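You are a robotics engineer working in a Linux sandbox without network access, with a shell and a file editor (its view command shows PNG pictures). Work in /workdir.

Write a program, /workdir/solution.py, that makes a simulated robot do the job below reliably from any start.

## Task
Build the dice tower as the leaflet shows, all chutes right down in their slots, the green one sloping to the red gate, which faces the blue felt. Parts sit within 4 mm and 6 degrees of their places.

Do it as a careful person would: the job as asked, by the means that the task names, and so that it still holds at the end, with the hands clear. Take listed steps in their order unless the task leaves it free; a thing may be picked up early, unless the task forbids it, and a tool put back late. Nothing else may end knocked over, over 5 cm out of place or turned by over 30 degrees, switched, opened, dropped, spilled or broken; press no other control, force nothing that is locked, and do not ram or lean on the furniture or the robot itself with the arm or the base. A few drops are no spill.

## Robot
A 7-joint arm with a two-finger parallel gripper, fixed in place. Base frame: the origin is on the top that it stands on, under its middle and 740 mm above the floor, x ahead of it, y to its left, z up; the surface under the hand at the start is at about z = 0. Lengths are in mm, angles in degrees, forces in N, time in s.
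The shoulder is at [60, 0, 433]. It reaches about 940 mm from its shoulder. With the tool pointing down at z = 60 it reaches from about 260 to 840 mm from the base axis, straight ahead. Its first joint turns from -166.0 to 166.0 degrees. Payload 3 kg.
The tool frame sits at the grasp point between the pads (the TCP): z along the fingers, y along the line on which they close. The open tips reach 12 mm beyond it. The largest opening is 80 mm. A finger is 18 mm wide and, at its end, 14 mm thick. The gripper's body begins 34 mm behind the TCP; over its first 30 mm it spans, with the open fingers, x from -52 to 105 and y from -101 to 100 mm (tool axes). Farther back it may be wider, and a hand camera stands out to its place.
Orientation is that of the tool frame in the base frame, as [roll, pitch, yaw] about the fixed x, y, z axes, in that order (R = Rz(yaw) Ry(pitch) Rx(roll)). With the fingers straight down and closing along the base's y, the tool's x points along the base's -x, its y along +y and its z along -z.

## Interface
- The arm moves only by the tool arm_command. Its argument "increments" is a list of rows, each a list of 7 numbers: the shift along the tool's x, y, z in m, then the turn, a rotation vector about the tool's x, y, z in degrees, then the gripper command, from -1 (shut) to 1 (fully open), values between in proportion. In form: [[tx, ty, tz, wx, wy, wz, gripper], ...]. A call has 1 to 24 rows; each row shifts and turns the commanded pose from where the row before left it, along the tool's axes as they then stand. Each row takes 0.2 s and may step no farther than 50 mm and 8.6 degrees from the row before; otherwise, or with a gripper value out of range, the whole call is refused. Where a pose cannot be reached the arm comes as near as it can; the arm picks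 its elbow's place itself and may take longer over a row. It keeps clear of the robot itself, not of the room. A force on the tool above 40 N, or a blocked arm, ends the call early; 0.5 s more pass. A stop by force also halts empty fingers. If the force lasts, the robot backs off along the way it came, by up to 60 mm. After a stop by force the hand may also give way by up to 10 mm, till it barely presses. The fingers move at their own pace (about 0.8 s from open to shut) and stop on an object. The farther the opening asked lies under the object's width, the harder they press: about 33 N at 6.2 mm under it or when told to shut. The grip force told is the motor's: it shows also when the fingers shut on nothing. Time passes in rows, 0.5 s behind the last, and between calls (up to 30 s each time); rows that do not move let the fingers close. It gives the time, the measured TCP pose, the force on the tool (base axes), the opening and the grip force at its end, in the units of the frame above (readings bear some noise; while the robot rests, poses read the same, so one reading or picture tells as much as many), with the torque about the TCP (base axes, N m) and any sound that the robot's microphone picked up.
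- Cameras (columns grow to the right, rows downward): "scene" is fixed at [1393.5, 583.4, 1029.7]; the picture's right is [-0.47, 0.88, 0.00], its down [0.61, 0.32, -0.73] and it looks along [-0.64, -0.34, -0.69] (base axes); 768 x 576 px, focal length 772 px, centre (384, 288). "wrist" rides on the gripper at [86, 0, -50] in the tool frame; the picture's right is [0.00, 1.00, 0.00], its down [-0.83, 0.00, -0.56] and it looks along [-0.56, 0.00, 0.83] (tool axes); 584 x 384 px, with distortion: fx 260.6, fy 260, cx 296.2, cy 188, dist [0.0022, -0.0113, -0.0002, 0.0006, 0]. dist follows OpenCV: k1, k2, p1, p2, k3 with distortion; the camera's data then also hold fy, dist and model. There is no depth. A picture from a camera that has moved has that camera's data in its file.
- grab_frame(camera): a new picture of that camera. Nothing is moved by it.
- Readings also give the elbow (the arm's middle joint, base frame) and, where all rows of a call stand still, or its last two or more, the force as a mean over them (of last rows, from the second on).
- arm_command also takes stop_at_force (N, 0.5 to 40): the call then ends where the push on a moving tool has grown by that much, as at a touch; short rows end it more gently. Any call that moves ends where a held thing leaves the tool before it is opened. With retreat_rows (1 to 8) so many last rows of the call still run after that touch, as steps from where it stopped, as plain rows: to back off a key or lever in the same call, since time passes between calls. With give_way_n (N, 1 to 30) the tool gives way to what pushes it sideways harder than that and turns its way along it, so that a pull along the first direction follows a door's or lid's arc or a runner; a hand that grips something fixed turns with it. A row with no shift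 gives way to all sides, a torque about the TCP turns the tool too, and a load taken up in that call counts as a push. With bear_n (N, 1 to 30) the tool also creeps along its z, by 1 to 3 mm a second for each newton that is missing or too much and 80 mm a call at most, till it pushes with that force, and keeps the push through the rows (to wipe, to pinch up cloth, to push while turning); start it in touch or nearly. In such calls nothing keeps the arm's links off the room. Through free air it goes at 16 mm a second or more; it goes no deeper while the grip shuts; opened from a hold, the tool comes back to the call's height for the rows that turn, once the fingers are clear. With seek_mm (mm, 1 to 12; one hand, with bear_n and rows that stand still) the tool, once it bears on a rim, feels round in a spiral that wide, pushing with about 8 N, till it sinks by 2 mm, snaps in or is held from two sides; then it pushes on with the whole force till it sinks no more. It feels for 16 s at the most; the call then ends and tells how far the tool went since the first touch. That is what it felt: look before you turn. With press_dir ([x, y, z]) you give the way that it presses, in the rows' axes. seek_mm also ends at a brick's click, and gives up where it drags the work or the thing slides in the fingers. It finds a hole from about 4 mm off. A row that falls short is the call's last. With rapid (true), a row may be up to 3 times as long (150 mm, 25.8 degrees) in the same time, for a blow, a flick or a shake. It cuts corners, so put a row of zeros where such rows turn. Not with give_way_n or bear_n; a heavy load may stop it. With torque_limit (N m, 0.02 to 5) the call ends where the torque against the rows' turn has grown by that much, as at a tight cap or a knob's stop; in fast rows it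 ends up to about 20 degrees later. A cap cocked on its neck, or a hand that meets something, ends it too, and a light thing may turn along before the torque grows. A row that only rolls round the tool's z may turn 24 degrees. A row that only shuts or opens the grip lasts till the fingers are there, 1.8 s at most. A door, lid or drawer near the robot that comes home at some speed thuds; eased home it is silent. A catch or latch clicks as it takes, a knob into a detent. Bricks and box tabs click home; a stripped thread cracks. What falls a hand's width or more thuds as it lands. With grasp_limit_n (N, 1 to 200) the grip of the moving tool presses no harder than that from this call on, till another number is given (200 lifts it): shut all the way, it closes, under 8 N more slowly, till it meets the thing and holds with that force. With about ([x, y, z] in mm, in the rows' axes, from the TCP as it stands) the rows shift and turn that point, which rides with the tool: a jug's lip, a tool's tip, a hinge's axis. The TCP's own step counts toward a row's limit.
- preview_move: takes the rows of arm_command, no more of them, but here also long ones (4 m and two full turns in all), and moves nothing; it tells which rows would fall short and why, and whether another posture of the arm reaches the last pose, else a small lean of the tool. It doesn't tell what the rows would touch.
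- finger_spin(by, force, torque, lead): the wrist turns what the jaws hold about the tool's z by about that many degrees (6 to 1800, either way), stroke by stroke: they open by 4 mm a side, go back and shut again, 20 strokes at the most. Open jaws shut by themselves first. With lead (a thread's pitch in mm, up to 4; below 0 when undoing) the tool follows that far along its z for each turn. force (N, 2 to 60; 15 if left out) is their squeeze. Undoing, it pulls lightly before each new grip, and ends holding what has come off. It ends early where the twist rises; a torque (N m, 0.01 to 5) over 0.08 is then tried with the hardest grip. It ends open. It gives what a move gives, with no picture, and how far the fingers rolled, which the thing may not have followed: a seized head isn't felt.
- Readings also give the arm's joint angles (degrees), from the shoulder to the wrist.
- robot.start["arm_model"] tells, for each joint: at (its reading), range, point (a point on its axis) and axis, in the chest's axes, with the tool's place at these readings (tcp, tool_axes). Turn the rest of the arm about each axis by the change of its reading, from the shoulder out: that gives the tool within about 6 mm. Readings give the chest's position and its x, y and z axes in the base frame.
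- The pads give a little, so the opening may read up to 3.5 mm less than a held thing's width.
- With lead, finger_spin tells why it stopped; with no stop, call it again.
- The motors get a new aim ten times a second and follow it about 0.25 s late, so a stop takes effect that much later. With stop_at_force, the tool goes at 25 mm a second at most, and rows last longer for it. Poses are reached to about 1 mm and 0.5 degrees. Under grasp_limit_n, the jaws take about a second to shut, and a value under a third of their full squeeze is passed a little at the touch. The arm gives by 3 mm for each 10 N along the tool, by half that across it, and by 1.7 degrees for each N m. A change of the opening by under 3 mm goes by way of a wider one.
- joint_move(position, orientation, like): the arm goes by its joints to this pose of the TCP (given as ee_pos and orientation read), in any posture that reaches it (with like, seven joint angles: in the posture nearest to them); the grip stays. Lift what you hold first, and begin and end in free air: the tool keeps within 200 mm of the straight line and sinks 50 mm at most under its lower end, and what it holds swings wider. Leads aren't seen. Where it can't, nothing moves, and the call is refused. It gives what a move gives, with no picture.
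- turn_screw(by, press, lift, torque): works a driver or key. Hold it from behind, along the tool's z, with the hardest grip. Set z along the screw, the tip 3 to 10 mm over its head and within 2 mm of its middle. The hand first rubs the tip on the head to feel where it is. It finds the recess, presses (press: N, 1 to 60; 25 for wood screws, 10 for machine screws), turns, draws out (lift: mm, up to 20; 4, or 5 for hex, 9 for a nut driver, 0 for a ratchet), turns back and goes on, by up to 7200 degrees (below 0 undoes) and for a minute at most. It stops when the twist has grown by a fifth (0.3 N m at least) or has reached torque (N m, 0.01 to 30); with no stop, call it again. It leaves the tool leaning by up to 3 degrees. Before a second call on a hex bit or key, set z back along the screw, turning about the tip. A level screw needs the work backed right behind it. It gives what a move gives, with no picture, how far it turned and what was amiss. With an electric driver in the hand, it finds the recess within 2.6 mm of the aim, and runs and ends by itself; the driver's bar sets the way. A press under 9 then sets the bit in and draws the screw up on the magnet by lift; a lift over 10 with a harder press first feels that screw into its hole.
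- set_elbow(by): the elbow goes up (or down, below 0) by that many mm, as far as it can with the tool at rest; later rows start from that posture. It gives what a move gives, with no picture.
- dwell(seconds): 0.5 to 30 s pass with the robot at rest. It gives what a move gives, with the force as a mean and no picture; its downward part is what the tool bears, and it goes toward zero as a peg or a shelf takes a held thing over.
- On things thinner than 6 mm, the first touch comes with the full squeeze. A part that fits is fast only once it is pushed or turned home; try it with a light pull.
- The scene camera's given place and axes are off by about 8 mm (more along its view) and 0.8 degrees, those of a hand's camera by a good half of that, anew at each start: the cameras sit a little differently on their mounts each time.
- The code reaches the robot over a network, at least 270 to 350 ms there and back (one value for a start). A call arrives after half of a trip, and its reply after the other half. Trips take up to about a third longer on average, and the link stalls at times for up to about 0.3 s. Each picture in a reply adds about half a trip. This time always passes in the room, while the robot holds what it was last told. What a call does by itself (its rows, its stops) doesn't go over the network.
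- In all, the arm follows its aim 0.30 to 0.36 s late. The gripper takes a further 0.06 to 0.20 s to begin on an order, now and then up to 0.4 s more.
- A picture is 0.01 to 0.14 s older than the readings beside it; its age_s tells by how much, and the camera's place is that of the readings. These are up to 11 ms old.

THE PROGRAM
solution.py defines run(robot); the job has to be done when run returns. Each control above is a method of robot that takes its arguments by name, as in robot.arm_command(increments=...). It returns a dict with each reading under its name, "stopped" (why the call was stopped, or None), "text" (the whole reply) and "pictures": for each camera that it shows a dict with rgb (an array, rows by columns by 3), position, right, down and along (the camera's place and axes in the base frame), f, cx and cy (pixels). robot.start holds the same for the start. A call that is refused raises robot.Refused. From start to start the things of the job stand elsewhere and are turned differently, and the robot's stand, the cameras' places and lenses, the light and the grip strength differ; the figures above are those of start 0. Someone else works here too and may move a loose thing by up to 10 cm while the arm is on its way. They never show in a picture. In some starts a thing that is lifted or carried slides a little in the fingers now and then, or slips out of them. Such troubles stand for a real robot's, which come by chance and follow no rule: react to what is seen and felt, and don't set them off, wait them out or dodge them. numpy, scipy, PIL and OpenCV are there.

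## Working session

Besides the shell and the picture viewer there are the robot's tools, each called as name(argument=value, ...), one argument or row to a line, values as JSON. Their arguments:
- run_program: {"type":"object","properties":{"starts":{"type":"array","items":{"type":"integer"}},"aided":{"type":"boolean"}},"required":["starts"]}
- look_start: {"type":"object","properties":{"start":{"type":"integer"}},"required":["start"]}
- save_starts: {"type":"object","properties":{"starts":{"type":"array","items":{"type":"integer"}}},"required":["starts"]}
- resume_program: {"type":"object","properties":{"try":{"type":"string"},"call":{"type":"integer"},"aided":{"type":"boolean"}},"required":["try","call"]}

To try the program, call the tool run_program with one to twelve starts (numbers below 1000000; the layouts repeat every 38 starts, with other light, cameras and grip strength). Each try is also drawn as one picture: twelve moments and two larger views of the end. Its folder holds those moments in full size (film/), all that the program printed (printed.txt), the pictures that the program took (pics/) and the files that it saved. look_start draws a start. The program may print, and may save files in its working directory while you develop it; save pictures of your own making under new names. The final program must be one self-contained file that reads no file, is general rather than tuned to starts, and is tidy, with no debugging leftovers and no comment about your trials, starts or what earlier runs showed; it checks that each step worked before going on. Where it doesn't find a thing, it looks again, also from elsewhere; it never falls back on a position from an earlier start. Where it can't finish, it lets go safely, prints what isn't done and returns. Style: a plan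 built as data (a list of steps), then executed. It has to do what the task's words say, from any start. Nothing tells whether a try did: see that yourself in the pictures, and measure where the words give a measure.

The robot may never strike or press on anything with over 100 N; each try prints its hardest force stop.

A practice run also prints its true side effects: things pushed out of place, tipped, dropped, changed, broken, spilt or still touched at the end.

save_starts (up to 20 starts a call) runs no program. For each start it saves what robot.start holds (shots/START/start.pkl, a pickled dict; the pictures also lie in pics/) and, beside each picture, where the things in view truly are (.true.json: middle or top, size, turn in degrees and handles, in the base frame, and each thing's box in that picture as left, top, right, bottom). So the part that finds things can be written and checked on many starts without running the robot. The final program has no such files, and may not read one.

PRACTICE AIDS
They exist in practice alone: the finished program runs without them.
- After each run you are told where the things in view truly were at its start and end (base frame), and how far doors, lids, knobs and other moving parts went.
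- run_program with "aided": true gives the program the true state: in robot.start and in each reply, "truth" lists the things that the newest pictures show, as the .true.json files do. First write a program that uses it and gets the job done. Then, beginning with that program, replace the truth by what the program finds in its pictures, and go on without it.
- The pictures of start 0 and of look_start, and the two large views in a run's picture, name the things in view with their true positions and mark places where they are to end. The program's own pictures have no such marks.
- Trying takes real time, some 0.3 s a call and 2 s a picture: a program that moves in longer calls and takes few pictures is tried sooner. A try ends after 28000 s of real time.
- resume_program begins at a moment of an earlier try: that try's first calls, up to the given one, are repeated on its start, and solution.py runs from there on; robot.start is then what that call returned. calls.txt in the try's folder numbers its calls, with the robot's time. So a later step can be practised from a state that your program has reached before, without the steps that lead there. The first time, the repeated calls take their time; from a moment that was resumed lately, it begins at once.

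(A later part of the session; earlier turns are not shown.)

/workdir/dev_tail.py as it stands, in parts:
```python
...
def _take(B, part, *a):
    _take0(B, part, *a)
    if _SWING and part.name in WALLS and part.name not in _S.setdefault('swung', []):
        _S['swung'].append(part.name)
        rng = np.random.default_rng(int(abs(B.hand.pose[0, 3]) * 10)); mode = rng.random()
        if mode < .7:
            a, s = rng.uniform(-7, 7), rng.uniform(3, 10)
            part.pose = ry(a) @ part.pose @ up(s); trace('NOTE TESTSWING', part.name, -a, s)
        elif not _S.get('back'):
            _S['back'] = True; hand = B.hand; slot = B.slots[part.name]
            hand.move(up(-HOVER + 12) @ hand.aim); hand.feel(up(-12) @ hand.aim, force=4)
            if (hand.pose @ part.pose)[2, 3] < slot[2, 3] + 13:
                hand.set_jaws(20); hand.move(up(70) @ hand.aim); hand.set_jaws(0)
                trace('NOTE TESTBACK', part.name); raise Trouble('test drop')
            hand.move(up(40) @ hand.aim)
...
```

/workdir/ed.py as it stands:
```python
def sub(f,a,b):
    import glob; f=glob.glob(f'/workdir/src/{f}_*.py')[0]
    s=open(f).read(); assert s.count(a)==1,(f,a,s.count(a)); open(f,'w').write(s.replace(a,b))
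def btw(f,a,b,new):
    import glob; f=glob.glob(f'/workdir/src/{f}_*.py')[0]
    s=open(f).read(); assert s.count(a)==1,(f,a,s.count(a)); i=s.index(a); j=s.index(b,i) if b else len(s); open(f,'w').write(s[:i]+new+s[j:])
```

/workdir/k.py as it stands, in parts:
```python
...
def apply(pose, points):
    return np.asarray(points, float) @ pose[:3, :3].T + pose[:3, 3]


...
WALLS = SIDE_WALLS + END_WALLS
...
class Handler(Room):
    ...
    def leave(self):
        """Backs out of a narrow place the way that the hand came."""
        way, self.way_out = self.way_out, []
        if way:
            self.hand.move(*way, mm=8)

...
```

```bash
cd /workdir && cat src/h_* src/k_*; cat src/d_*
```

```text
# ------------------------------------------------------------------------- grips and fittings

# A way to hold a part: the tool's pose in the part's frame, the pose that the tool comes from,
# the width between the pads, and how awkward it is.
Grip = namedtuple("Grip", "pose hover width cost")

# How a part goes into its place. Into a slot it always goes along its own -z.
#   seats:    the poses that it may end in
#   grips:    the usual ways to hold it, which suit the tower; none where it is set down as it happens to be held
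#   approach: offsets from the seat that lead up to it
#   force:    the push that counts as a touch
#   in_tower: whether seats and offsets are given in the tower's frame, rather than the robot's
#   mouth:    the least height over the seat at which it can catch; 0 where it only has to be set down
#   play:     sideways offsets to try in turn where it catches: well outside the mouth, and at it
#   let_go:   how far short of the seat the fingers have to let go of it
#   guides:   parts of the tower that it has to pass through or over
Fitting = namedtuple("Fitting", "part seats grips approach force in_tower mouth play let_go guides",
                     defaults=(False, 0.0, (), 0.0, ()))

SIDE_WALLS = ("first side wall", "second side wall")
END_WALLS = ("red wall", "blue wall")
WALLS = SIDE_WALLS + END_WALLS
MOST_PROBES = 70
HOVER = 45.0
FINGER_ROOM = 7.0       # how far the fingertips may stand out under a part that is laid down


def search_pattern(pitch, doubt, reach):
    """Offsets within an ellipse on a grid that is denser in the middle, the likeliest first."""
    offsets = np.r_[grid(span(12, 25), span(12, 25), 0), grid(span(1.5, 4), span(1.5, 4), 0)] * pitch
    offsets = offsets[np.linalg.norm(offsets[:, :2] / reach, axis=1) <= 1]
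    return offsets[np.argsort(np.log1p((offsets[:, :2] / doubt) ** 2).sum(1), kind="stable")[1:]]


WALL_PLAY = (search_pattern(1.2, (2.4, 0.9), (14.5, 2.7)),) * 2
CHUTE_PLAY = search_pattern(1.0, (4, 0.7), (9, 1.3)), search_pattern(1.0, (0.5, 2), (1.3, 3.2))
CROWN_PLAY = (search_pattern(2.0, (9, 9), (5, 5)),) * 2


def fingertip(turn):
    """The lowest point of the shut fingers in the tool's frame, for a tool that is turned like this."""
    lean = turn[2, 0]
    return np.array([-9 * np.sign(lean) * (abs(lean) > 0.1), 0, 12])


def jaws_for(grip):
    return min(80, grip.width + 9) if grip.width > 20 else 34


def finger_points(opening, path):
    """Points that fill the room which the fingers sweep along a straight path of the tool."""
    one = np.concatenate([grid(span(9, 5), opening / 2 + max(0, -z - 8) * 0.5 + np.linspace(0, 14, 4), z)
                          for z in (12, 8, 3, -2, -7, -13, -20, -28)])
    return np.concatenate([apply(between(*path, share), np.r_[one, one * [1, -1, 1]])
                           for share in (0, 0.3, 0.55, 0.75, 0.9, 1)])


def from_above(pose, width, cost):
    return Grip(pose, up(HOVER) @ pose, width, cost)


def edge_grips(part, depth, steepest):
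    """Grips on a plate's top edge, upright or tilted in its plane, with the fingertips so far down as the palm allows.

    A tilt below 0 turns the wrist camera away from the plate's foot, so less of that is allowed.
    """
    shape, grips = SHAPES[part], []
    for tilt, turn in itertools.product(sorted(range(-min(steepest, 30), steepest + 1, 10), key=abs), (0, 180)):
        pose = rz(turn) @ ry(tilt) @ DOWN
        sunk = min(depth + apply(pose, fingertip(pose))[2], (28 - shape.half[0] * abs(pose[2, 0])) / abs(pose[2, 2]))
        grips.append(from_above(up(shape.middle[2] * 2 - sunk) @ pose, 5, abs(tilt) / 100 + 0.1 * (tilt < -20)))
    return grips


def pinches(shape):
    """Where the fingers can hold a part: frames whose y is the closing line, each with the width along that."""
    if shape is CROWN:
        one_side = [(shift(x, 33.2, 17), 11) for x in (0, -15, 15)] + [(shift(0, 33, 15) @ rx(90), 30)]
        return [(rz(side) @ pinch, width) for side in (0, 90, 180, 270) for pinch, width in one_side]
    width, height = 2 * shape.half[0], 2 * shape.middle[2]
    heights = (57, 101, 146) if height > 100 else (height - 20, height - 8)
    found = [(up(z) @ rz(90), width + 0.9) for z in heights]
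    found += [(shift(x, 0, z), 5) for x in (0, 15 - width / 2, width / 2 - 15) for z in (10, *heights[-2:])]
    return found + [(shift(x, 0, height / 2) @ rx(90), height + 0.9) for x in (0, -16, 16) if height < 100]


def any_grips(shape, pose):
    """All grips from above on a part that lies at a pose: deep ones, and such with the very tips, for a flat plate."""
    grips, body = [], [(shift(*shape.middle), shape.half)]
    for (pinch, width), turn in itertools.product(pinches(shape), (0, 180)):
        for roll in np.arange(0, 360, 7.5 if width > 20 else 15):
            tool = pinch @ rz(turn) @ ry(roll)
            lean = pose @ tool
            if lean[2, 2] > -0.45 or abs(lean[2, 1]) > 0.75:
                continue
            cost = np.linalg.norm(pinch[:3, 3] - shape.middle) / 400
            pads = [(4 * Z, cost), (fingertip(lean) + 3 * unit(lean[2, :3] * [1, 0, 1]), cost + 0.1)]
            for pad, cost in pads[:1 + (width > 20)]:
                at = tool @ shift(*-pad)
                grip = Grip(at, at @ up(-HOVER), width, cost)
                if (box_clearance(place_balls((at[None, :3, :3], at[None, :3, 3]), BALLS.tool), body)[0] > 3
                        and not shape.contains(finger_points(jaws_for(grip), (grip.hover, at))).any()):
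                    grips.append(grip)
    return sorted(grips, key=lambda grip: grip.cost)


def wall_fitting(part, side, let_go=0.0):
    """A wall on the side of the tower that faces so many degrees from the felt; end walls come in from the side."""
    out, is_end = rz(side)[:3, 0], part in END_WALLS
    seats = [shift(*out * WALL_OFFSET) @ rz(turn) for turn in ((90, -90) if is_end else (0,))]
    grips = edge_grips(part, 7 + let_go if let_go else 36, 30 if is_end else 40)
    approach = [out * 25 * is_end + Z * (TAB + 38), Z * (TAB + 34), Z * (TAB + 5)]
    return Fitting(part, seats, grips, approach, 7, True, TAB + 0.3, WALL_PLAY, let_go)


def chute_fitting(part, slot, nose):
    depth = (28 - SLOTS[slot][2] * SLOTS[slot][0]) * np.sqrt(2) + SLOT_WIDTH / 2
    seats = [up(1.3) @ slot_frame(slot) @ rz(turn) @ up(-nose) for turn in (0, 180)]
    grips = edge_grips(part, 25, 20 if slot == "top" else 0)
    approach = [seats[0][:3, 2] * (nose + depth + out) for out in (50, 22, 6)]
    return Fitting(part, seats, grips, approach, 4, True, depth - 10, CHUTE_PLAY, guides=SIDE_WALLS)


def crown_fitting():
    seats = [up(WALL_HEIGHT - SKIRT) @ rz(turn) for turn in (0, 90, 180, 270)]
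    grips = [from_above(up(height) @ rz(side) @ shift(0, 33.2) @ rz(turn) @ ry(tilt) @ DOWN, 11,
                        abs(tilt) / 150 + (height > 20) / 10)
             for height, tilts in ((19.5, (0, 15, -15, 30, -30)), (25.5, (15, -15, 30, -30, 42, -42)))
             for tilt in tilts for side in (0, 90, 180, 270) for turn in (0, 180)]
    approach = [Z * (SKIRT + height) for height in (35, 20, 6)]
    return Fitting("crown", seats, grips, approach, 5, True, SKIRT - 1, CROWN_PLAY, guides=WALLS)


FITTINGS = {fitting.part: fitting for fitting in (
    wall_fitting("first side wall", 90), wall_fitting("second side wall", -90),
    chute_fitting("green chute", "low", 34), chute_fitting("first yellow chute", "middle", 14),
    chute_fitting("second yellow chute", "top", 14),
    wall_fitting("red wall", 0), wall_fitting("blue wall", 180, let_go=13), crown_fitting())}


# ------------------------------------------------------------------------------------ the plan

Step = namedtuple("Step", "title action arguments")

ATTEMPTS = 7
CHUTES = [FITTINGS[name] for name in ("green chute", "first yellow chute", "second yellow chute")]

PLAN = [
    Step("find the kit", Builder.survey, ()),
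    Step("measure the camera's mount", Builder.calibrate_camera, ()),
    Step("set the base to hand", Builder.make_room, (CHUTES,)),
    Step("stand the first side wall", Builder.install, ("first side wall",)),
    Step("stand the second side wall", Builder.install, ("second side wall",)),
    Step("keep the base to hand", Builder.make_room, (CHUTES,)),
    Step("slide in the green chute", Builder.install, ("green chute",)),
    Step("slide in the middle chute", Builder.install, ("first yellow chute",)),
    Step("slide in the top chute", Builder.install, ("second yellow chute",)),
    Step("stand the red gate wall", Builder.install, ("red wall",)),
    Step("stand the blue wall", Builder.install, ("blue wall",)),
    Step("put on the crown", Builder.install, ("crown",)),
]


def carry_out(builder, step):
    """Tries a step till it works, a few times at the most; tells whether it did."""
    for attempt in range(ATTEMPTS):
        try:
            if attempt:
                builder.recover(afresh=attempt % 2 == 0)
            step.action(builder, *step.arguments)
            return True
        except Trouble as trouble:
            print(f"Trying to {step.title}: {trouble}.")
    return False


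def run(robot):
    builder = Builder(robot)
    for index, step in enumerate(PLAN):
        if not carry_out(builder, step):
            carry_out(builder, Step("stand down", Builder.stand_down, ()))
            print("Not done: " + ", ".join(left.title for left in PLAN[index:]) + ".")
            return
    print("The dice tower is built.")
# ---------------------------------------------------------------------------------- the kit


def encloses(rings, points):
    """Which points (n, 2) lie within the first of some polygons and in none of the others."""
    a, b = np.concatenate(rings), np.concatenate([np.roll(ring, -1, 0) for ring in rings])
    u, v = points[:, :1], points[:, 1:]
    slope = (b[:, 0] - a[:, 0]) / np.where(a[:, 1] == b[:, 1], 1, b[:, 1] - a[:, 1])
    return (((a[:, 1] > v) != (b[:, 1] > v)) & (u < a[:, 0] + (v - a[:, 1]) * slope)).sum(1) % 2 == 1


class Shape:
    """A solid made of prisms: its faces, which hide things, and points along its edges."""

    def __init__(self, *prisms, step=3.0):
        self.prisms, self.faces, self.depths, samples = prisms, [], [], []
        for rings, pose, low, high, drawn in prisms:
            rings = [np.array(ring, float) for ring in rings]
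            axis = pose[:3, 2]

            def lift(ring, height):
                return apply(pose, np.c_[ring, np.full(len(ring), height)])

            self.faces += [([lift(r, low) for r in rings], -axis), ([lift(r, high) for r in rings], axis)]
            for index, ring in enumerate(rings):
                along = np.roll(ring, -1, 0) - ring
                area = (ring[:, 0] * along[:, 1] - ring[:, 1] * along[:, 0]).sum()
                sense = np.sign(area) * (1 if index == 0 else -1)
                out = unit(np.c_[along[:, 1], -along[:, 0], np.zeros(len(ring))]) @ pose[:3, :3].T * sense
                bottom, top = lift(ring, low), lift(ring, high)
                for i in range(len(ring)):
                    j = (i + 1) % len(ring)
                    self.faces.append(([np.array([bottom[i], bottom[j], top[j], top[i]])], out[i]))
                    convex = np.cross(out[i], out[j]) @ axis * sense * np.linalg.det(pose[:3, :3]) > 0.5
                    for kind, a, b, other in (("low", bottom[i], bottom[j], -axis), ("high", top[i], top[j], axis),
                                              ("rib" if convex else "fold", bottom[j], top[j], out[j])):
                        length = np.linalg.norm(b - a)
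                        if kind in drawn and length > 3:
                            count = max(2, round((length - 1.5) / step))
                            samples += [(a + unit(b - a) * (0.75 + (k + 0.5) * (length - 1.5) / count), unit(b - a),
                                         out[i], other) for k in range(count)]
            self.depths = np.r_[self.depths, np.full(len(samples) - len(self.depths), np.clip((high - low) * 0.65, 5, 17))]
        self.points, self.tangents, self.first_normal, self.second_normal = \
            np.array(samples, float).reshape(-1, 4, 3).transpose(1, 0, 2)
        corners = np.concatenate([rings[0] for rings, _ in self.faces])
        self.middle, self.half = (corners.max(0) + corners.min(0)) / 2, np.ptp(corners, axis=0) / 2

    def hides(self, eye, points):
        """Which points the solid hides from an eye, all in the solid's frame."""
        rays = points - eye
        reach = np.linalg.norm(rays, axis=1)
        along = np.clip(((self.middle - eye) * rays).sum(1) / reach ** 2, 0, 1)
        near = np.flatnonzero(np.linalg.norm(eye + rays * along[:, None] - self.middle, axis=1)
                              < np.linalg.norm(self.half))
        hidden = np.zeros(len(points), bool)
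        for rings, normal in self.faces if len(near) else ():
            height = (eye - rings[0][0]) @ normal
            if height <= 0:
                continue
            depth = (rings[0][0] - points[near]) @ normal
            behind = near[depth > 0.05]
            if not len(behind):
                continue
            hits = eye + rays[behind] * (height / (height + depth[depth > 0.05]))[:, None]
            plane = np.delete(np.arange(3), np.abs(normal).argmax())
            hidden[behind] |= encloses([ring[:, plane] for ring in rings], hits[:, plane])
        return hidden

    def contains(self, points):
        inside = np.zeros(len(points), bool)
        near = np.flatnonzero((np.abs(points - self.middle) <= self.half).all(1))
        for rings, pose, low, high, _ in self.prisms if len(near) else ():
            local = apply(inv(pose), points[near])
            inside[near] |= (local[:, 2] >= low) & (local[:, 2] <= high) & encloses(rings, local[:, :2])
        return inside


def oblong(x0, x1, y0, y1):
    return [(x0, y0), (x1, y0), (x1, y1), (x0, y1)]


def slab(outline, low, high, *holes, drawn=("high",)):
    return [outline, *holes], np.eye(4), low, high, drawn


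def inset(ring, depth):
    ring = np.array(ring, float)
    after = unit(np.roll(ring, -1, 0) - ring)
    before = np.roll(after, 1, 0)
    sense = np.sign((ring[:, 0] * np.roll(ring[:, 1], -1) - ring[:, 1] * np.roll(ring[:, 0], -1)).sum())
    return ring + depth * sense * (before + after)[:, ::-1] * [-1, 1] / (1 + (before * after).sum(1))[:, None]


def plate(outline, *holes):
    """An upright plate, x along its width and z up from its foot; rounded edges make it look a little smaller."""
    return [inset(outline, 0.45), *holes], rx(90), -2.35, 2.35, ("low", "high", "rib")


def tee(width, foot_width, foot, height):
    w, f = width / 2, foot_width / 2
    return [(-w, height), (-w, foot), (-f, foot), (-f, 0), (f, 0), (f, foot), (w, foot), (w, height)]


WALL_HEIGHT, TAB, SKIRT = 174.0, 20.0, 10.0
WALL_OFFSET = 30.8                         # from the tower's axis to the middle of each wall
TOWER = shift(-55, 0, 8)                   # foot of the tower in the base's frame; x points to the felt
FELT = oblong(-10.2, 99.1, -44.1, 44.1)
TRAY_FLOOR = 8.4                           # height of the felt, in the base and in the trays
SLOT_WIDTH = 5.7
# The sloping slots of a side wall: x and z of the blind end, and the side that they open to.
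SLOTS = {"low": (-0.6, 50.0, -1), "middle": (6.1, 101.9, 1), "top": (-6.1, 143.0, -1)}


def slot_frame(name):
    """The blind end of a slot in its wall's frame: z up the slot, x across the wall's thickness."""
    x, z, side = SLOTS[name]
    return shift(x, 0, z) @ ry(45 * side) @ rz(90)


def slot_outline(name):
    """Corners of a slot from its lower lip to the top of its lead-in."""
    x, z, side = SLOTS[name]
    half, run = SLOT_WIDTH / 2 * np.sqrt(0.5), 28 - side * x
    return [(28 * side, z + run - 2 * half), (x + side * half, z - half), (x - side * half, z + half),
            (22 * side, z + run - 6 + 2 * half), (28 * side, z + run + 2 * half + 2)]


def side_wall_outline():
    corners = tee(56, 40, TAB, WALL_HEIGHT)
    return (corners[:1] + slot_outline("top")[::-1] + slot_outline("low")[::-1] + corners[1:7]
            + slot_outline("middle") + corners[7:])


def base_shape():
    cx, w = TOWER[0, 3], 3.15
    slots = [oblong(cx - 20.5, cx + 20.5, s * WALL_OFFSET - w, s * WALL_OFFSET + w) for s in (-1, 1)]
    slots += [oblong(cx + s * WALL_OFFSET - w, cx + s * WALL_OFFSET + w, -25.5, 25.5) for s in (-1, 1)]
    return Shape(slab(oblong(-104.7, 104.7, -49.7, 49.7), 0, 27.5, FELT, *slots), slab(FELT, 0, TRAY_FLOOR, drawn=()), step=4)


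def crown_shape():
    spans = ((-38.7, -27.6), (-12.8, 12.8), (27.6, 38.7))
    outline = oblong(-38.7, 38.7, -38.7, 38.7)
    merlons = [slab(oblong(*sx, *sy), 20, 29.8, drawn=("high", "rib"))
               for sx, sy in itertools.product(spans, spans) if not sx == sy == spans[1]]
    return Shape(slab(outline, SKIRT, 19.8, oblong(-27.6, 27.6, -27.6, 27.6), drawn=("low", "rib")),
                 slab(outline, 0, SKIRT, oblong(-34, 34, -34, 34), drawn=("low", "rib")), *merlons, step=4)


GATE = [(-17, 20.5), (17, 20.5)] + [(17 * np.cos(a), 46 + 17 * np.sin(a)) for a in np.linspace(0, np.pi, 9)]
SIDE_WALL = Shape(plate(side_wall_outline()))
RED_WALL = Shape(plate(tee(66, 50, TAB, WALL_HEIGHT), GATE))
BLUE_WALL = Shape(plate(tee(66, 50, TAB, WALL_HEIGHT)))
LONG_CHUTE = Shape(plate(tee(74, 55, 34, 68)), step=2)
SHORT_CHUTE = Shape(plate(tee(74, 55, 14, 41)), step=2)
BASE = base_shape()
CROWN = crown_shape()
TRAY = (slab(oblong(-125, 125, -130, 130), 0, 13.3, oblong(-120, 120, -125, 125)),
        slab(oblong(-120, 120, -125, 125), 0, TRAY_FLOOR, drawn=()))
CHUTE_TRAY = Shape(*TRAY, slab(oblong(17.5, 92.5, -80, 90), 8, 20), slab(oblong(-85, -25, -80, 20), 8, 26), step=8)
WALL_TRAY = Shape(*TRAY, slab(oblong(-90, -20, -80, 20), 8, 26), step=8)
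BOARD = shift(0, -97.2, 0) @ rx(-29.7)      # the leaflet's sheet in the leaflet's frame
LEAFLET = Shape(([oblong(-210.5, 210.5, 0, 307)], BOARD @ rx(90), -3, 0, ("high",)), step=12)
```

```bash
cd /workdir && cat > /tmp/p.py <<'EOF'
from ed import sub,btw
sub('i','''        hand, mouth = self.hand, fitting.mouth

        def tool''','''        hand, mouth = self.hand, fitting.mouth
        inside = mouth - (5 if part.name in WALLS else 3)       # deeper than a corner dips where a part is askew

        def tool''')
sub('i','''            if height < min(mouth, caught) - 3:''','''            if height < min(inside, caught - 3):''')
sub('i','''                if height < mouth - 3:
''','''                if height < inside:
''')
sub('i','''(count or abs(sag) > 2):''','''(count or abs(sag) > 2 or height < mouth - 2.5):''')
sub('g','''        self.slots = {}         # the rack slots that plates were taken from
''','')
sub('i','''        self.tried = []  ''','''        self.slots = {}         # the rack slots that plates were taken from
        self.tried = []  ''')
sub('g','''        if part.name in self.slots and np.linalg.norm(apply(self.slots[part.name], middle) - point) < 40:
            poses.append(self.slots[part.name])
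''','')
sub('g','''Its edges are tried where it was left, in a slot that it may have dropped back into, and where its colour shows.''','''Its edges are tried where it is thought to be, and where its colour shows.''')
sub('j','''            part.pose, part.held = None, False
        self.leave()''','''            slot = self.slots.get(part.name)
            dropped_back = slot is not None and np.hypot(*(self.astray[part.name] - slot[:3, 3])[:2]) < 25
            part.pose, part.held = slot if dropped_back else None, False
        self.leave()''')
EOF
PYTHONPATH=. python3 /tmp/p.py && cat src/c_* && cat src/f_*
```

```text
# ------------------------------------------------------------------------- motion planning

TABLE = (shift(0, 0, -500), np.array([3000.0, 3000, 500]))
STAND = [(shift(-30, 50, 50), np.array([175.0, 175, 50])), (shift(-160, 175, 800), np.array([45.0, 45, 800]))]
COLUMN = (shift(45, 0, 250), np.array([85.0, 75, 250]))
NO_LOAD = np.zeros((0, 4))


def finger_balls(opening):
    """Balls that cover the fingers; the first two are their tips."""
    return np.array([[0, side * (opening / 2 + out), z, radius]
                     for out, z, radius in ((7, 2, 10), (14, -14, 11), (18, -28, 11)) for side in (-1, 1)], float)


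def hand_clearance(tool, boxes, load):
    """Least room between the surroundings and the hand with its load, for tool rotations and positions."""
    return box_clearance(place_balls(tool, np.r_[BALLS.tool, load]), boxes + [TABLE, COLUMN] + STAND)


def arm_clearance(links, boxes, load):
    """Least room between the arm's links and the surroundings, each other, the hand and its load."""
    shoulder, upper, elbow, fore, wrist = map(place_balls, links[:-1], BALLS)
    arm = np.hstack([upper, elbow, fore])
    return np.min([box_clearance(arm, boxes + [TABLE] + STAND), box_clearance(wrist, boxes + [TABLE, COLUMN] + STAND),
                   ball_clearance(place_balls(links.tool, np.r_[BALLS.tool, load]), arm[:, :-2]) + 15,
                   ball_clearance(fore, shoulder), links.elbow[1][:, 2] - 330], 0)


def clearance(q, boxes, load):
    links = chain(q)
    return np.minimum(arm_clearance(links, boxes, load), hand_clearance(links.tool, boxes, load))


def room_at(poses, boxes, load):
    poses = np.array(poses)
    return hand_clearance((poses[:, :3, :3], poses[:, :3, 3]), boxes, load).min()


def subdivide(path, mm, degrees):
    """The poses along a path at steps no larger than those given, without the first."""
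    out = []
    for a, b in zip(path, path[1:]):
        distance, angle = gap(a, b)
        count = max(1, int(np.ceil(max(distance / mm, angle / degrees))))
        out += [between(a, b, (i + 1) / count) for i in range(count)]
    return out


def rate(q, path, boxes, load):
    """How comfortably postures (n, 7) at a path's start get along it: 1 is easy, below 0 is not at all."""
    poses = [path[0]] + subdivide(path, 35, 10)
    ease = np.full(len(q), min(1.0, room_at(poses, boxes, load) / 6))
    for pose in poses:
        live = ease > 0
        if not live.any():
            break
        q = q.copy()
        moved, arrived = track(q[live], pose)
        arrived &= np.abs(moved - q[live]).max(1) < 30
        q[live] = moved
        here = np.minimum((joint_room(moved) - 1) / 18, (arm_clearance(chain(moved), boxes, load) - 10) / 20)
        ease[live] = np.minimum(ease[live], np.where(arrived, here, -1))
    return ease


def worth(ease):
    """Ease counts for much where it is scarce, and for little where there is enough."""
    return np.minimum(ease, 0.5) + 0.15 * ease


def usable_postures(path, boxes, load, step=4.0):
    """The postures in which a path can be begun, with the ease of each and a cost for how twisted it is."""
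    q = postures(path[0], step)
    q = q[np.abs(q[:, 4]) < 125]
    ease = rate(q, path, boxes, load)
    q, ease = q[ease > 0], ease[ease > 0]
    return q, ease, (q[:, 2] ** 2 + q[:, 4] ** 2) / 300 ** 2


def best_posture(paths, boxes, near, load, step=4.0):
    """Of some paths, the handiest one from a given posture: its worth, its index and the posture to begin it in."""
    options = [(-np.inf, None, None)]
    for index, path in enumerate(paths):
        q, ease, strain = usable_postures(path, boxes, load, step)
        options += zip(worth(ease) - strain - np.linalg.norm(q - near, axis=1) / 900, itertools.repeat(index), q)
    return max(options, key=lambda option: option[0])


def stopovers(start, goal, count):
    """Postures that may serve on the way between two others: above either, and scattered in between."""
    rng = np.random.default_rng(count)
    ends = []
    for q in (start, goal):
        pose = tool_pose(q)
        inward = unit((SHOULDER - pose[:3, 3]) * [1, 1, 0]) * np.clip((np.hypot(*pose[:2, 3]) - 500) / 300, -0.5, 1)
        lifted = np.array([[q, q]])
        for height in (40, 90, 150, 220):
            moved, arrived = track(lifted[-1], frame(np.eye(3), height * np.array([Z, Z + inward])) @ pose)
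            lifted = np.r_[lifted, [np.where(arrived[:, None], moved, lifted[-1])]]
        ends.append(lifted[1:].reshape(-1, 7))
    a, b = (rng.choice(end, count) for end in ends)
    share = rng.uniform(0, 1, (count, 1))
    blend = a + (b - a) * share
    scattered = blend + rng.normal(0, 1, (count, 7)) * np.linspace(0, count / 4, count)[:, None]
    on_line = chain(a).tool[1] * (1 - share) + chain(b).tool[1] * share
    near_line, _ = track(blend, frame(chain(blend).tool[0], on_line + rng.normal(0, (70, 70, 30), (count, 3))))
    return np.concatenate([*ends, scattered, near_line])


def route(start, goal, boxes, load, margin, risk=None):
    """Postures that lead from one posture to another by straight joint paths, or None.

    The tool's way is kept short; it counts for more where a function of its position gives a risk.
    """
    for count in (0, 60, 140)[bool(risk):]:
        nodes = stopovers(start, goal, count) if count else np.zeros((0, 7))
        nodes = np.r_[[start, goal], nodes[joint_room(nodes) > 3]]
        room = clearance(nodes, boxes, load)
        keep = (room > np.minimum(margin, room[:2].min() + 5)) | (np.arange(len(nodes)) < 2)
        nodes, allowed = nodes[keep], np.minimum(margin, room[keep] - 3)
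        at = chain(nodes).tool[1]
        midway = chain(((nodes[:, None] + nodes) / 2).reshape(-1, 7)).tool[1].reshape(len(nodes), -1, 3)
        length = np.linalg.norm(midway - at, axis=2) * (1 + (risk(midway) + risk(at)) / 2 if risk else 1)
        cost = 0.5 + np.linalg.norm(nodes[:, None] - nodes, axis=2) / 150 + (length + length.T) / 200
        share, growth, checked = np.linspace(0, 1, 40), np.linspace(0, margin / 0.3, 40), set()
        for _ in range(400):
            total, before = dijkstra(cost, indices=1, return_predecessors=True)
            if np.isinf(total[0]):
                break
            way = [0]
            while way[-1] != 1:
                way.append(before[way[-1]])
            for i, j in set(zip(way, way[1:])) - checked:
                need = np.minimum(margin, np.minimum(allowed[i] + growth, allowed[j] + growth[::-1]))
                if (clearance(nodes[i] + (nodes[j] - nodes[i]) * share[:, None], boxes, load) < need).any():
                    cost[i, j] = cost[j, i] = np.inf
                    break
                checked.add((i, j))
            else:
                return list(nodes[way[1:]])
    return None


def short_legs(start, goal):
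    """Splits a straight joint path till the tool stays close to a straight line on each piece."""
    share = np.linspace(0, 1, 15)[:, None]
    at = chain(start + (goal - start) * share).tool[1]
    bow = np.linalg.norm(at - at[0] - (at[-1] - at[0]) * share, axis=1).max()
    if bow < 130 and at[:, 2].min() > min(at[0, 2], at[-1, 2]) - 25:
        return [goal]
    middle = (start + goal) / 2
    return short_legs(start, middle) + short_legs(middle, goal)


# --------------------------------------------------------------------------- robot controls


class Trouble(Exception):
    """A step did not work out."""


class Refusal(Trouble):
    """The robot would not carry out an order."""


class OutOfReach(Trouble):
    """There is no posture for what was asked."""


class Catch(Trouble):
    """A part does not slide into its slot."""


class Hand:
    """The robot's controls in terms of tool poses; keeps the commanded pose and the last readings."""

    def __init__(self, robot):
        self.robot = robot
        self.jaws = 1.0
        self.note(robot.start)
        self.aim = self.pose

    def note(self, reply):
        self.pose = frame(Rotation.from_euler("xyz", reply["orientation"], degrees=True).as_matrix(), reply["ee_pos"])
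        self.q = np.array(reply["joint angles"], float)
        self.opening = reply["grip_width"]
        self.stopped = reply.get("stopped")
        if self.stopped:
            self.aim = self.pose
        return self.stopped

    def order(self, control, **arguments):
        try:
            return getattr(self.robot, control)(**arguments)
        except self.robot.Refused as refusal:
            raise Refusal(f"{control} was refused ({refusal})")

    def follow(self, poses, **options):
        for first in range(0, len(poses), 24):
            batch = [self.aim] + poses[first:first + 24]
            steps = [untwist(inv(a) @ b) for a, b in zip(batch, batch[1:])]
            rows = [[*(step[:3] / 1000).tolist(), *step[3:].tolist(), self.jaws] for step in steps]
            reply = self.order("arm_command", increments=rows, **options)
            self.aim = batch[-1]
            if self.note(reply):
                if "row's line" in self.stopped:
                    self.aim = min(subdivide(batch, 0.2, 1)[::-1], key=lambda pose: gap(pose, self.pose)[0])
                break
        return self.stopped

    def move(self, *path, mm=20.0, degrees=6.0):
        """Follows straight lines through poses in free air, and comes to rest."""
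        if self.follow(subdivide([self.aim, *path], mm, degrees) + [path[-1]]):
            raise Trouble(f"the arm was stopped ({self.stopped})")
        if gap(self.pose, self.aim)[0] > 6:
            self.aim = self.pose
            raise Trouble("the arm fell short")

    def feel(self, *path, force, mm=1.2):
        """Follows straight lines slowly till the tool touches something; tells whether it did."""
        stopped = self.follow(subdivide([self.aim, *path], mm, 1.5) + [path[-1]], stop_at_force=force)
        if stopped and "force" not in stopped:
            raise Trouble(f"the arm was stopped ({stopped})")
        return bool(stopped)

    def wipe(self, offset, force):
        """Shifts the tool sideways while it bears down on what is under it."""
        self.follow(subdivide([self.aim, shift(*offset) @ self.aim], 4, 1), bear_n=force, press_dir=(-self.aim[2, :3]).tolist())
        self.aim = self.pose

    def settle(self, within=0.5):
        """Takes out what the joints' friction leaves of the tool's error."""
        goal = self.aim
        for _ in range(2):
            error = (goal - self.pose)[:3, 3]
            if np.linalg.norm(error) > within:
                self.move(shift(*0.8 * error) @ self.aim)

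    def rest(self, seconds=0.5):
        self.note(self.order("dwell", seconds=seconds))

    def set_jaws(self, opening, **options):
        self.jaws = float(np.clip(opening / 40 - 1, -1, 1))
        if self.follow([self.aim] * 4, **options):
            self.follow([self.aim] * 4)

    def shut_gently(self):
        """Lets the fingers meet a thing slowly before they squeeze it."""
        for force in (7, 200):
            self.set_jaws(0, grasp_limit_n=force)

    def hop(self, q, halvings=3):
        """Goes straight by the joints to a posture; a leg that the robot refuses is gone in halves, at last by rows."""
        for leg in short_legs(self.q, q):
            pose = tool_pose(leg)
            angles = Rotation.from_matrix(pose[:3, :3]).as_euler("xyz", degrees=True)
            try:
                reply = self.order("joint_move", position=pose[:3, 3].tolist(), orientation=angles.tolist(),
                                   like=leg.tolist())
            except Refusal:
                trace("NOTE hop refused", halvings)
                if halvings:
                    for half in ((self.q + leg) / 2, leg):
                        self.hop(half, halvings - 1)
                else:
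                    self.move(pose)
                continue
            self.aim = pose
            if self.note(reply):
                raise Trouble(f"the arm was stopped ({self.stopped})")
```

```bash
cd /workdir && sed -i 's/if mode < .7:/if mode < .62:/' dev_tail.py && SWING=1 python3 dev.py
```

```text
(no output)
```

run_program(
  starts=[156,168,169,170,171,172,173,174,175,176,177,178],
  aided=true,
)

```text
start 156: the program ran to its end; ended at 724 s after 363 calls; force stops 0; side effects: none; picture: runs/046_start156/film.png
truly, at the start (base frame, mm): tower base middle [510.0, 169.0, 14.0], turned -13.0 degrees; long chute middle [346.0, 33.0, 42.0], turned 34.0 degrees; short chute middle [385.0, -25.0, 29.0], turned 34.0 degrees; short chute middle [424.0, -84.0, 29.0], turned 34.0 degrees; slotted side wall middle [332.0, -145.0, 95.0], turned 34.0 degrees; slotted side wall middle [293.0, -87.0, 95.0], turned -146.0 degrees; blue end wall middle [717.0, 329.0, 95.0], turned 53.0 degrees; red gate wall middle [773.0, 287.0, 95.0], turned 53.0 degrees; tower crown middle [785.0, 400.0, 23.0], turned -53.0 degrees; dice tower leaflet middle [321.0, 383.0, 133.0], turned 42.0 degrees
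truly, at the end (base frame, mm): tower base middle [511.0, 169.0, 14.0], turned -14.0 degrees; short chute middle [468.0, 180.0, 114.0], turned 77.0 degrees; short chute middle [447.0, 185.0, 155.0], turned 77.0 degrees; slotted side wall middle [465.0, 212.0, 96.0], turned -13.0 degrees; slotted side wall middle [450.0, 152.0, 96.0], turned -13.0 degrees; blue end wall middle [428.0, 189.0, 96.0], turned 77.0 degrees; red gate wall middle [488.0, 175.0, 96.0], turned 77.0 degrees; tower crown middle [457.0, 182.0, 188.0], turned 77.0 degrees; dice tower leaflet middle [321.0, 383.0, 133.0], turned 42.0 degrees; tower chute tray middle [342.0, -60.0, 13.0], turned 34.0 degrees
Trying to stand the first side wall: test drop.
The dice tower is built.

start 168: the program ran to its end; ended at 764 s after 357 calls; force stops 0; side effects: none; picture: runs/046_start168/film.png
truly, at the start (base frame, mm): tower base middle [445.0, 299.0, 14.0], turned 84.0 degrees; long chute middle [313.0, 127.0, 42.0], turned 38.0 degrees; short chute middle [356.0, 71.0, 29.0], turned 38.0 degrees; short chute middle [399.0, 16.0, 29.0], turned 38.0 degrees; slotted side wall middle [312.0, -51.0, 95.0], turned 38.0 degrees; slotted side wall middle [269.0, 4.0, 95.0], turned -142.0 degrees; blue end wall middle [688.0, 439.0, 95.0], turned 39.0 degrees; red gate wall middle [732.0, 385.0, 95.0], turned 39.0 degrees; tower crown middle [643.0, 233.0, 15.0], turned -44.0 degrees; tower chute tray middle [316.0, 34.0, 13.0], turned 38.0 degrees
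truly, at the end (base frame, mm): tower base middle [445.0, 299.0, 14.0], turned 84.0 degrees; long chute middle [439.0, 243.0, 58.0], turned -6.0 degrees; short chute middle [440.0, 255.0, 114.0], turned -6.0 degrees; short chute middle [438.0, 234.0, 155.0], turned -6.0 degrees; slotted side wall middle [408.0, 248.0, 96.0], turned 84.0 degrees; slotted side wall middle [470.0, 241.0, 96.0], turned 83.0 degrees; blue end wall middle [436.0, 214.0, 96.0], turned -6.0 degrees; red gate wall middle [443.0, 275.0, 96.0], turned -7.0 degrees; tower crown middle [439.0, 245.0, 188.0], turned -6.0 degrees; dice tower leaflet middle [276.0, 472.0, 133.0], turned 42.0 degrees; tower chute tray middle [315.0, 34.0, 13.0], turned 38.0 degrees; tower wall tray middle [733.0, 471.0, 13.0], turned 39.0 degrees
Trying to stand the second side wall: test drop.
The dice tower is built.

start 169: the program ran to its end; ended at 652 s after 313 calls; force stops 0; side effects: none; picture: runs/046_start169/film.png
truly, at the start (base frame, mm): tower base middle [547.0, 115.0, 14.0], turned 83.0 degrees; long chute middle [304.0, 29.0, 42.0], turned 43.0 degrees; short chute middle [352.0, -22.0, 29.0], turned 43.0 degrees; short chute middle [400.0, -73.0, 29.0], turned 43.0 degrees; slotted side wall middle [320.0, -148.0, 95.0], turned 43.0 degrees; slotted side wall middle [272.0, -98.0, 95.0], turned -137.0 degrees; blue end wall middle [749.0, 315.0, 95.0], turned 63.0 degrees; red gate wall middle [812.0, 283.0, 95.0], turned 63.0 degrees; tower crown middle [778.0, 436.0, 23.0], turned -97.0 degrees; tower chute tray middle [315.0, -63.0, 13.0], turned 43.0 degrees; dice tower leaflet middle [317.0, 332.0, 133.0], turned 52.0 degrees
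truly, at the end (base frame, mm): tower base middle [547.0, 115.0, 14.0], turned 83.0 degrees; long chute middle [541.0, 59.0, 58.0], turned -7.0 degrees; short chute middle [542.0, 71.0, 114.0], turned -7.0 degrees; short chute middle [540.0, 50.0, 155.0], turned -7.0 degrees; slotted side wall middle [510.0, 64.0, 96.0], turned 83.0 degrees; slotted side wall middle [571.0, 57.0, 96.0], turned 83.0 degrees; blue end wall middle [537.0, 30.0, 96.0], turned -7.0 degrees; red gate wall middle [544.0, 91.0, 96.0], turned -7.0 degrees; tower crown middle [541.0, 60.0, 188.0], turned 173.0 degrees; tower chute tray middle [315.0, -63.0, 13.0], turned 44.0 degrees; dice tower leaflet middle [317.0, 332.0, 133.0], turned 52.0 degrees
The dice tower is built.

start 170: the program ran to its end; ended at 869 s after 400 calls; force stops 0; side effects: none; picture: runs/046_start170/film.png
truly, at the start (base frame, mm): tower base middle [529.0, 232.0, 14.0], turned 143.0 degrees; long chute middle [293.0, 119.0, 42.0], turned 55.0 degrees; short chute middle [351.0, 78.0, 29.0], turned 55.0 degrees; short chute middle [408.0, 38.0, 29.0], turned 55.0 degrees; slotted side wall middle [344.0, -52.0, 95.0], turned 55.0 degrees; slotted side wall middle [287.0, -12.0, 95.0], turned -125.0 degrees; blue end wall middle [681.0, 422.0, 95.0], turned 60.0 degrees; red gate wall middle [742.0, 387.0, 95.0], turned 60.0 degrees; tower crown middle [630.0, 465.0, 23.0], turned 134.0 degrees; tower chute tray middle [323.0, 30.0, 13.0], turned 55.0 degrees
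truly, at the end (base frame, mm): tower base middle [529.0, 232.0, 14.0], turned 143.0 degrees; long chute middle [574.0, 198.0, 58.0], turned -127.0 degrees; short chute middle [564.0, 205.0, 114.0], turned 53.0 degrees; short chute middle [582.0, 193.0, 155.0], turned 53.0 degrees; slotted side wall middle [554.0, 174.0, 96.0], turned 143.0 degrees; slotted side wall middle [591.0, 223.0, 96.0], turned 143.0 degrees; blue end wall middle [597.0, 180.0, 96.0], turned 53.0 degrees; red gate wall middle [548.0, 217.0, 96.0], turned 53.0 degrees; tower crown middle [572.0, 199.0, 188.0], turned 143.0 degrees; tower chute tray middle [323.0, 30.0, 13.0], turned 55.0 degrees; tower wall tray middle [713.0, 467.0, 13.0], turned 60.0 degrees; dice tower leaflet middle [288.0, 489.0, 133.0], turned 32.0 degrees
Trying to stand the blue wall: test drop.
The dice tower is built.

start 171: the program ran to its end; ended at 764 s after 358 calls; force stops 0; side effects: none; picture: runs/046_start171/film.png
truly, at the start (base frame, mm): tower base middle [637.0, 121.0, 14.0], turned 154.0 degrees; long chute middle [345.0, -8.0, 42.0], turned 40.0 degrees; short chute middle [389.0, -62.0, 29.0], turned 40.0 degrees; short chute middle [434.0, -116.0, 29.0], turned 40.0 degrees; slotted side wall middle [350.0, -186.0, 95.0], turned 40.0 degrees; slotted side wall middle [305.0, -132.0, 95.0], turned -140.0 degrees; blue end wall middle [757.0, 250.0, 95.0], turned 42.0 degrees; red gate wall middle [803.0, 198.0, 95.0], turned 42.0 degrees; tower crown middle [848.0, 314.0, 23.0], turned 67.0 degrees; tower chute tray middle [350.0, -101.0, 13.0], turned 40.0 degrees
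truly, at the end (base frame, mm): tower base middle [636.0, 121.0, 14.0], turned 128.0 degrees; long chute middle [671.0, 77.0, 58.0], turned -142.0 degrees; short chute middle [663.0, 86.0, 114.0], turned 38.0 degrees; short chute middle [677.0, 70.0, 155.0], turned 38.0 degrees; slotted side wall middle [646.0, 59.0, 96.0], turned 128.0 degrees; slotted side wall middle [694.0, 97.0, 96.0], turned 128.0 degrees; blue end wall middle [689.0, 54.0, 96.0], turned 38.0 degrees; red gate wall middle [651.0, 102.0, 96.0], turned 38.0 degrees; tower crown middle [670.0, 78.0, 188.0], turned -52.0 degrees; tower wall tray middle [801.0, 283.0, 13.0], turned 42.0 degrees; dice tower leaflet middle [325.0, 318.0, 133.0], turned 45.0 degrees; tower chute tray middle [351.0, -102.0, 13.0], turned 40.0 degrees
Trying to stand the red gate wall: test drop.
The dice tower is built.

start 172: the program ran to its end; ended at 705 s after 352 calls; force stops 0; side effects: none; picture: runs/046_start172/film.png
truly, at the start (base frame, mm): tower base middle [422.0, -399.0, 14.0], turned 71.0 degrees; long chute middle [183.0, -301.0, 42.0], turned 4.0 degrees; short chute middle [188.0, -371.0, 29.0], turned 4.0 degrees; short chute middle [193.0, -441.0, 29.0], turned 4.0 degrees; slotted side wall middle [83.0, -449.0, 95.0], turned 4.0 degrees; slotted side wall middle [78.0, -379.0, 95.0], turned -176.0 degrees; blue end wall middle [695.0, -380.0, 95.0], turned 8.0 degrees; red gate wall middle [704.0, -449.0, 95.0], turned 8.0 degrees; tower crown middle [668.0, -312.0, 23.0], turned 7.0 degrees; tower chute tray middle [133.0, -380.0, 13.0], turned 4.0 degrees; dice tower leaflet middle [444.0, -57.0, 133.0], turned 7.0 degrees
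truly, at the end (base frame, mm): tower base middle [422.0, -399.0, 14.0], turned 71.0 degrees; long chute middle [404.0, -452.0, 58.0], turned -19.0 degrees; short chute middle [409.0, -441.0, 114.0], turned 161.0 degrees; short chute middle [402.0, -462.0, 155.0], turned -19.0 degrees; slotted side wall middle [375.0, -441.0, 96.0], turned 71.0 degrees; slotted side wall middle [434.0, -461.0, 96.0], turned 71.0 degrees; blue end wall middle [395.0, -480.0, 96.0], turned -19.0 degrees; red gate wall middle [414.0, -422.0, 96.0], turned -19.0 degrees; tower crown middle [404.0, -452.0, 188.0], turned -19.0 degrees; tower chute tray middle [133.0, -378.0, 13.0], turned 5.0 degrees; dice tower leaflet middle [444.0, -57.0, 133.0], turned 7.0 degrees; tower wall tray middle [750.0, -377.0, 13.0], turned 8.0 degrees
Trying to stand the red gate wall: test drop.
The dice tower is built.

start 173: the program ran to its end; ended at 680 s after 331 calls; force stops 0; side effects: none; picture: runs/046_start173/film.png
truly, at the start (base frame, mm): tower base middle [395.0, 352.0, 14.0], turned 96.0 degrees; long chute middle [622.0, 283.0, 42.0], turned -176.0 degrees; short chute middle [616.0, 353.0, 29.0], turned -176.0 degrees; short chute middle [611.0, 423.0, 29.0], turned -176.0 degrees; slotted side wall middle [721.0, 431.0, 95.0], turned -176.0 degrees; slotted side wall middle [726.0, 361.0, 95.0], turned 4.0 degrees; blue end wall middle [102.0, 327.0, 95.0], turned 177.0 degrees; red gate wall middle [106.0, 397.0, 95.0], turned 177.0 degrees; tower crown middle [6.0, 373.0, 23.0], turned -10.0 degrees; dice tower leaflet middle [392.0, 6.0, 133.0], turned 174.0 degrees
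truly, at the end (base frame, mm): tower base middle [394.0, 352.0, 14.0], turned 96.0 degrees; long chute middle [401.0, 296.0, 58.0], turned -174.0 degrees; short chute middle [399.0, 308.0, 114.0], turned -174.0 degrees; short chute middle [402.0, 286.0, 155.0], turned 6.0 degrees; slotted side wall middle [370.0, 294.0, 96.0], turned 96.0 degrees; slotted side wall middle [431.0, 300.0, 96.0], turned 96.0 degrees; blue end wall middle [404.0, 266.0, 96.0], turned -174.0 degrees; red gate wall middle [397.0, 327.0, 96.0], turned -174.0 degrees; tower crown middle [401.0, 296.0, 188.0], turned -84.0 degrees; dice tower leaflet middle [392.0, 6.0, 133.0], turned 174.0 degrees; tower chute tray middle [671.0, 362.0, 13.0], turned -176.0 degrees; tower wall tray middle [47.0, 335.0, 13.0], turned 177.0 degrees
The dice tower is built.

start 174: the program ran to its end; ended at 694 s after 337 calls; force stops 0; side effects: none; picture: runs/046_start174/film.png
truly, at the start (base frame, mm): tower base middle [556.0, 104.0, 14.0], turned 0.0 degrees; long chute middle [337.0, -17.0, 42.0], turned 37.0 degrees; short chute middle [379.0, -74.0, 29.0], turned 37.0 degrees; short chute middle [421.0, -130.0, 29.0], turned 37.0 degrees; slotted side wall middle [332.0, -195.0, 95.0], turned 37.0 degrees; slotted side wall middle [290.0, -139.0, 95.0], turned -143.0 degrees; blue end wall middle [733.0, 328.0, 95.0], turned 46.0 degrees; red gate wall middle [783.0, 279.0, 95.0], turned 46.0 degrees; tower crown middle [760.0, 429.0, 23.0], turned 138.0 degrees; dice tower leaflet middle [303.0, 348.0, 133.0], turned 53.0 degrees
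truly, at the end (base frame, mm): tower base middle [556.0, 105.0, 14.0], turned -25.0 degrees; long chute middle [505.0, 128.0, 58.0], turned 65.0 degrees; short chute middle [516.0, 124.0, 114.0], turned 65.0 degrees; short chute middle [497.0, 133.0, 155.0], turned 65.0 degrees; slotted side wall middle [519.0, 156.0, 96.0], turned -25.0 degrees; slotted side wall middle [493.0, 100.0, 96.0], turned -25.0 degrees; blue end wall middle [478.0, 140.0, 96.0], turned 65.0 degrees; red gate wall middle [534.0, 115.0, 96.0], turned 65.0 degrees; tower crown middle [507.0, 128.0, 188.0], turned 155.0 degrees; dice tower leaflet middle [303.0, 348.0, 133.0], turned 53.0 degrees; tower chute tray middle [336.0, -109.0, 13.0], turned 37.0 degrees; tower wall tray middle [774.0, 364.0, 13.0], turned 46.0 degrees
The dice tower is built.

start 175: the program ran to its end; ended at 695 s after 345 calls; force stops 0; side effects: none; picture: runs/046_start175/film.png
truly, at the start (base frame, mm): tower base middle [504.0, 278.0, 14.0], turned 102.0 degrees; long chute middle [683.0, 267.0, 42.0], turned 170.0 degrees; short chute middle [695.0, 337.0, 29.0], turned 170.0 degrees; short chute middle [706.0, 406.0, 29.0], turned 170.0 degrees; slotted side wall middle [815.0, 387.0, 95.0], turned 170.0 degrees; slotted side wall middle [803.0, 318.0, 95.0], turned -10.0 degrees; blue end wall middle [229.0, 315.0, 95.0], turned 172.0 degrees; red gate wall middle [239.0, 384.0, 95.0], turned 172.0 degrees; tower crown middle [100.0, 320.0, 23.0], turned 171.0 degrees; dice tower leaflet middle [494.0, 0.0, 133.0], turned -173.0 degrees; tower wall tray middle [175.0, 327.0, 13.0], turned 172.0 degrees; tower chute tray middle [750.0, 332.0, 13.0], turned 170.0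 degrees
truly, at the end (base frame, mm): tower base middle [497.0, 317.0, 14.0], turned 114.0 degrees; long chute middle [520.0, 266.0, 58.0], turned 24.0 degrees; short chute middle [515.0, 277.0, 114.0], turned -156.0 degrees; short chute middle [524.0, 257.0, 155.0], turned -156.0 degrees; slotted side wall middle [491.0, 254.0, 96.0], turned 114.0 degrees; slotted side wall middle [547.0, 279.0, 96.0], turned 114.0 degrees; blue end wall middle [532.0, 239.0, 96.0], turned -156.0 degrees; red gate wall middle [507.0, 295.0, 96.0], turned -156.0 degrees; tower crown middle [519.0, 266.0, 188.0], turned 114.0 degrees; tower chute tray middle [750.0, 332.0, 13.0], turned 171.0 degrees; dice tower leaflet middle [494.0, 0.0, 133.0], turned -173.0 degrees
The dice tower is built.

start 176: the program ran to its end; ended at 729 s after 358 calls; force stops 0; side effects: none; picture: runs/046_start176/film.png
truly, at the start (base frame, mm): tower base middle [564.0, 113.0, 14.0], turned 120.0 degrees; long chute middle [336.0, -7.0, 42.0], turned 50.0 degrees; short chute middle [390.0, -52.0, 29.0], turned 50.0 degrees; short chute middle [443.0, -97.0, 29.0], turned 50.0 degrees; slotted side wall middle [372.0, -182.0, 95.0], turned 50.0 degrees; slotted side wall middle [319.0, -136.0, 95.0], turned -130.0 degrees; blue end wall middle [726.0, 327.0, 95.0], turned 43.0 degrees; red gate wall middle [774.0, 276.0, 95.0], turned 43.0 degrees; tower crown middle [824.0, 373.0, 23.0], turned 73.0 degrees; tower chute tray middle [358.0, -98.0, 13.0], turned 50.0 degrees
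truly, at the end (base frame, mm): tower base middle [564.0, 113.0, 14.0], turned 120.0 degrees; long chute middle [592.0, 65.0, 58.0], turned -150.0 degrees; short chute middle [587.0, 75.0, 114.0], turned 30.0 degrees; short chute middle [598.0, 57.0, 155.0], turned 30.0 degrees; slotted side wall middle [565.0, 50.0, 96.0], turned 120.0 degrees; slotted side wall middle [619.0, 81.0, 96.0], turned 120.0 degrees; blue end wall middle [607.0, 39.0, 96.0], turned 30.0 degrees; red gate wall middle [576.0, 92.0, 96.0], turned 30.0 degrees; tower crown middle [593.0, 65.0, 188.0], turned -60.0 degrees; tower chute tray middle [358.0, -97.0, 13.0], turned 50.0 degrees; tower wall tray middle [770.0, 361.0, 13.0], turned 43.0 degrees
Trying to put on the crown: the arm was stopped (the held thing left the tool; the commanded pose is now the measured one).
The dice tower is built.

start 177: the program ran to its end; ended at 957 s after 415 calls; force stops 0; side effects: none; picture: runs/046_start177/film.png
truly, at the start (base frame, mm): tower base middle [548.0, 292.0, 14.0], turned -91.0 degrees; long chute middle [737.0, 266.0, 42.0], turned -172.0 degrees; short chute middle [728.0, 335.0, 29.0], turned -172.0 degrees; short chute middle [718.0, 405.0, 29.0], turned -172.0 degrees; slotted side wall middle [827.0, 419.0, 95.0], turned -172.0 degrees; slotted side wall middle [837.0, 350.0, 95.0], turned 8.0 degrees; blue end wall middle [204.0, 339.0, 95.0], turned -167.0 degrees; red gate wall middle [189.0, 407.0, 95.0], turned -167.0 degrees; tower crown middle [73.0, 379.0, 23.0], turned 160.0 degrees; dice tower leaflet middle [446.0, 30.0, 133.0], turned -174.0 degrees
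truly, at the end (base frame, mm): tower base middle [548.0, 292.0, 14.0], turned -91.0 degrees; long chute middle [550.0, 348.0, 58.0], turned 179.0 degrees; short chute middle [549.0, 336.0, 114.0], turned 179.0 degrees; short chute middle [549.0, 358.0, 155.0], turned 179.0 degrees; slotted side wall middle [580.0, 346.0, 96.0], turned -91.0 degrees; slotted side wall middle [518.0, 348.0, 96.0], turned -91.0 degrees; blue end wall middle [550.0, 378.0, 96.0], turned 179.0 degrees; red gate wall middle [548.0, 316.0, 96.0], turned 179.0 degrees; tower crown middle [549.0, 346.0, 188.0], turned 179.0 degrees; tower chute tray middle [782.0, 346.0, 13.0], turned -172.0 degrees; dice tower leaflet middle [446.0, 30.0, 133.0], turned -174.0 degrees
Trying to put on the crown: the crown has moved.
Trying to put on the crown: the crown does not go in.
The dice tower is built.

start 178: the program ran to its end; ended at 724 s after 348 calls; force stops 0; side effects: none; picture: runs/046_start178/film.png
truly, at the start (base frame, mm): tower base middle [487.0, 158.0, 14.0], turned -95.0 degrees; long chute middle [293.0, 23.0, 42.0], turned 53.0 degrees; short chute middle [349.0, -19.0, 29.0], turned 53.0 degrees; short chute middle [405.0, -61.0, 29.0], turned 53.0 degrees; slotted side wall middle [340.0, -149.0, 95.0], turned 53.0 degrees; slotted side wall middle [284.0, -107.0, 95.0], turned -127.0 degrees; blue end wall middle [714.0, 323.0, 95.0], turned 38.0 degrees; red gate wall middle [757.0, 267.0, 95.0], turned 38.0 degrees; tower crown middle [764.0, 443.0, 23.0], turned -110.0 degrees; dice tower leaflet middle [338.0, 365.0, 133.0], turned 43.0 degrees; tower chute tray middle [320.0, -66.0, 13.0], turned 53.0 degrees
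truly, at the end (base frame, mm): tower base middle [487.0, 158.0, 14.0], turned -95.0 degrees; long chute middle [492.0, 214.0, 58.0], turned -6.0 degrees; short chute middle [491.0, 202.0, 114.0], turned -6.0 degrees; short chute middle [493.0, 224.0, 155.0], turned 174.0 degrees; slotted side wall middle [523.0, 210.0, 96.0], turned -96.0 degrees; slotted side wall middle [461.0, 216.0, 96.0], turned -96.0 degrees; blue end wall middle [495.0, 243.0, 96.0], turned -6.0 degrees; red gate wall middle [489.0, 182.0, 96.0], turned -5.0 degrees; tower crown middle [493.0, 213.0, 188.0], turned 175.0 degrees; dice tower leaflet middle [338.0, 365.0, 133.0], turned 43.0 degrees; tower chute tray middle [319.0, -66.0, 13.0], turned 53.0 degrees; tower wall tray middle [761.0, 352.0, 13.0], turned 38.0 degrees
Trying to stand the first side wall: test drop.
The dice tower is built.
```

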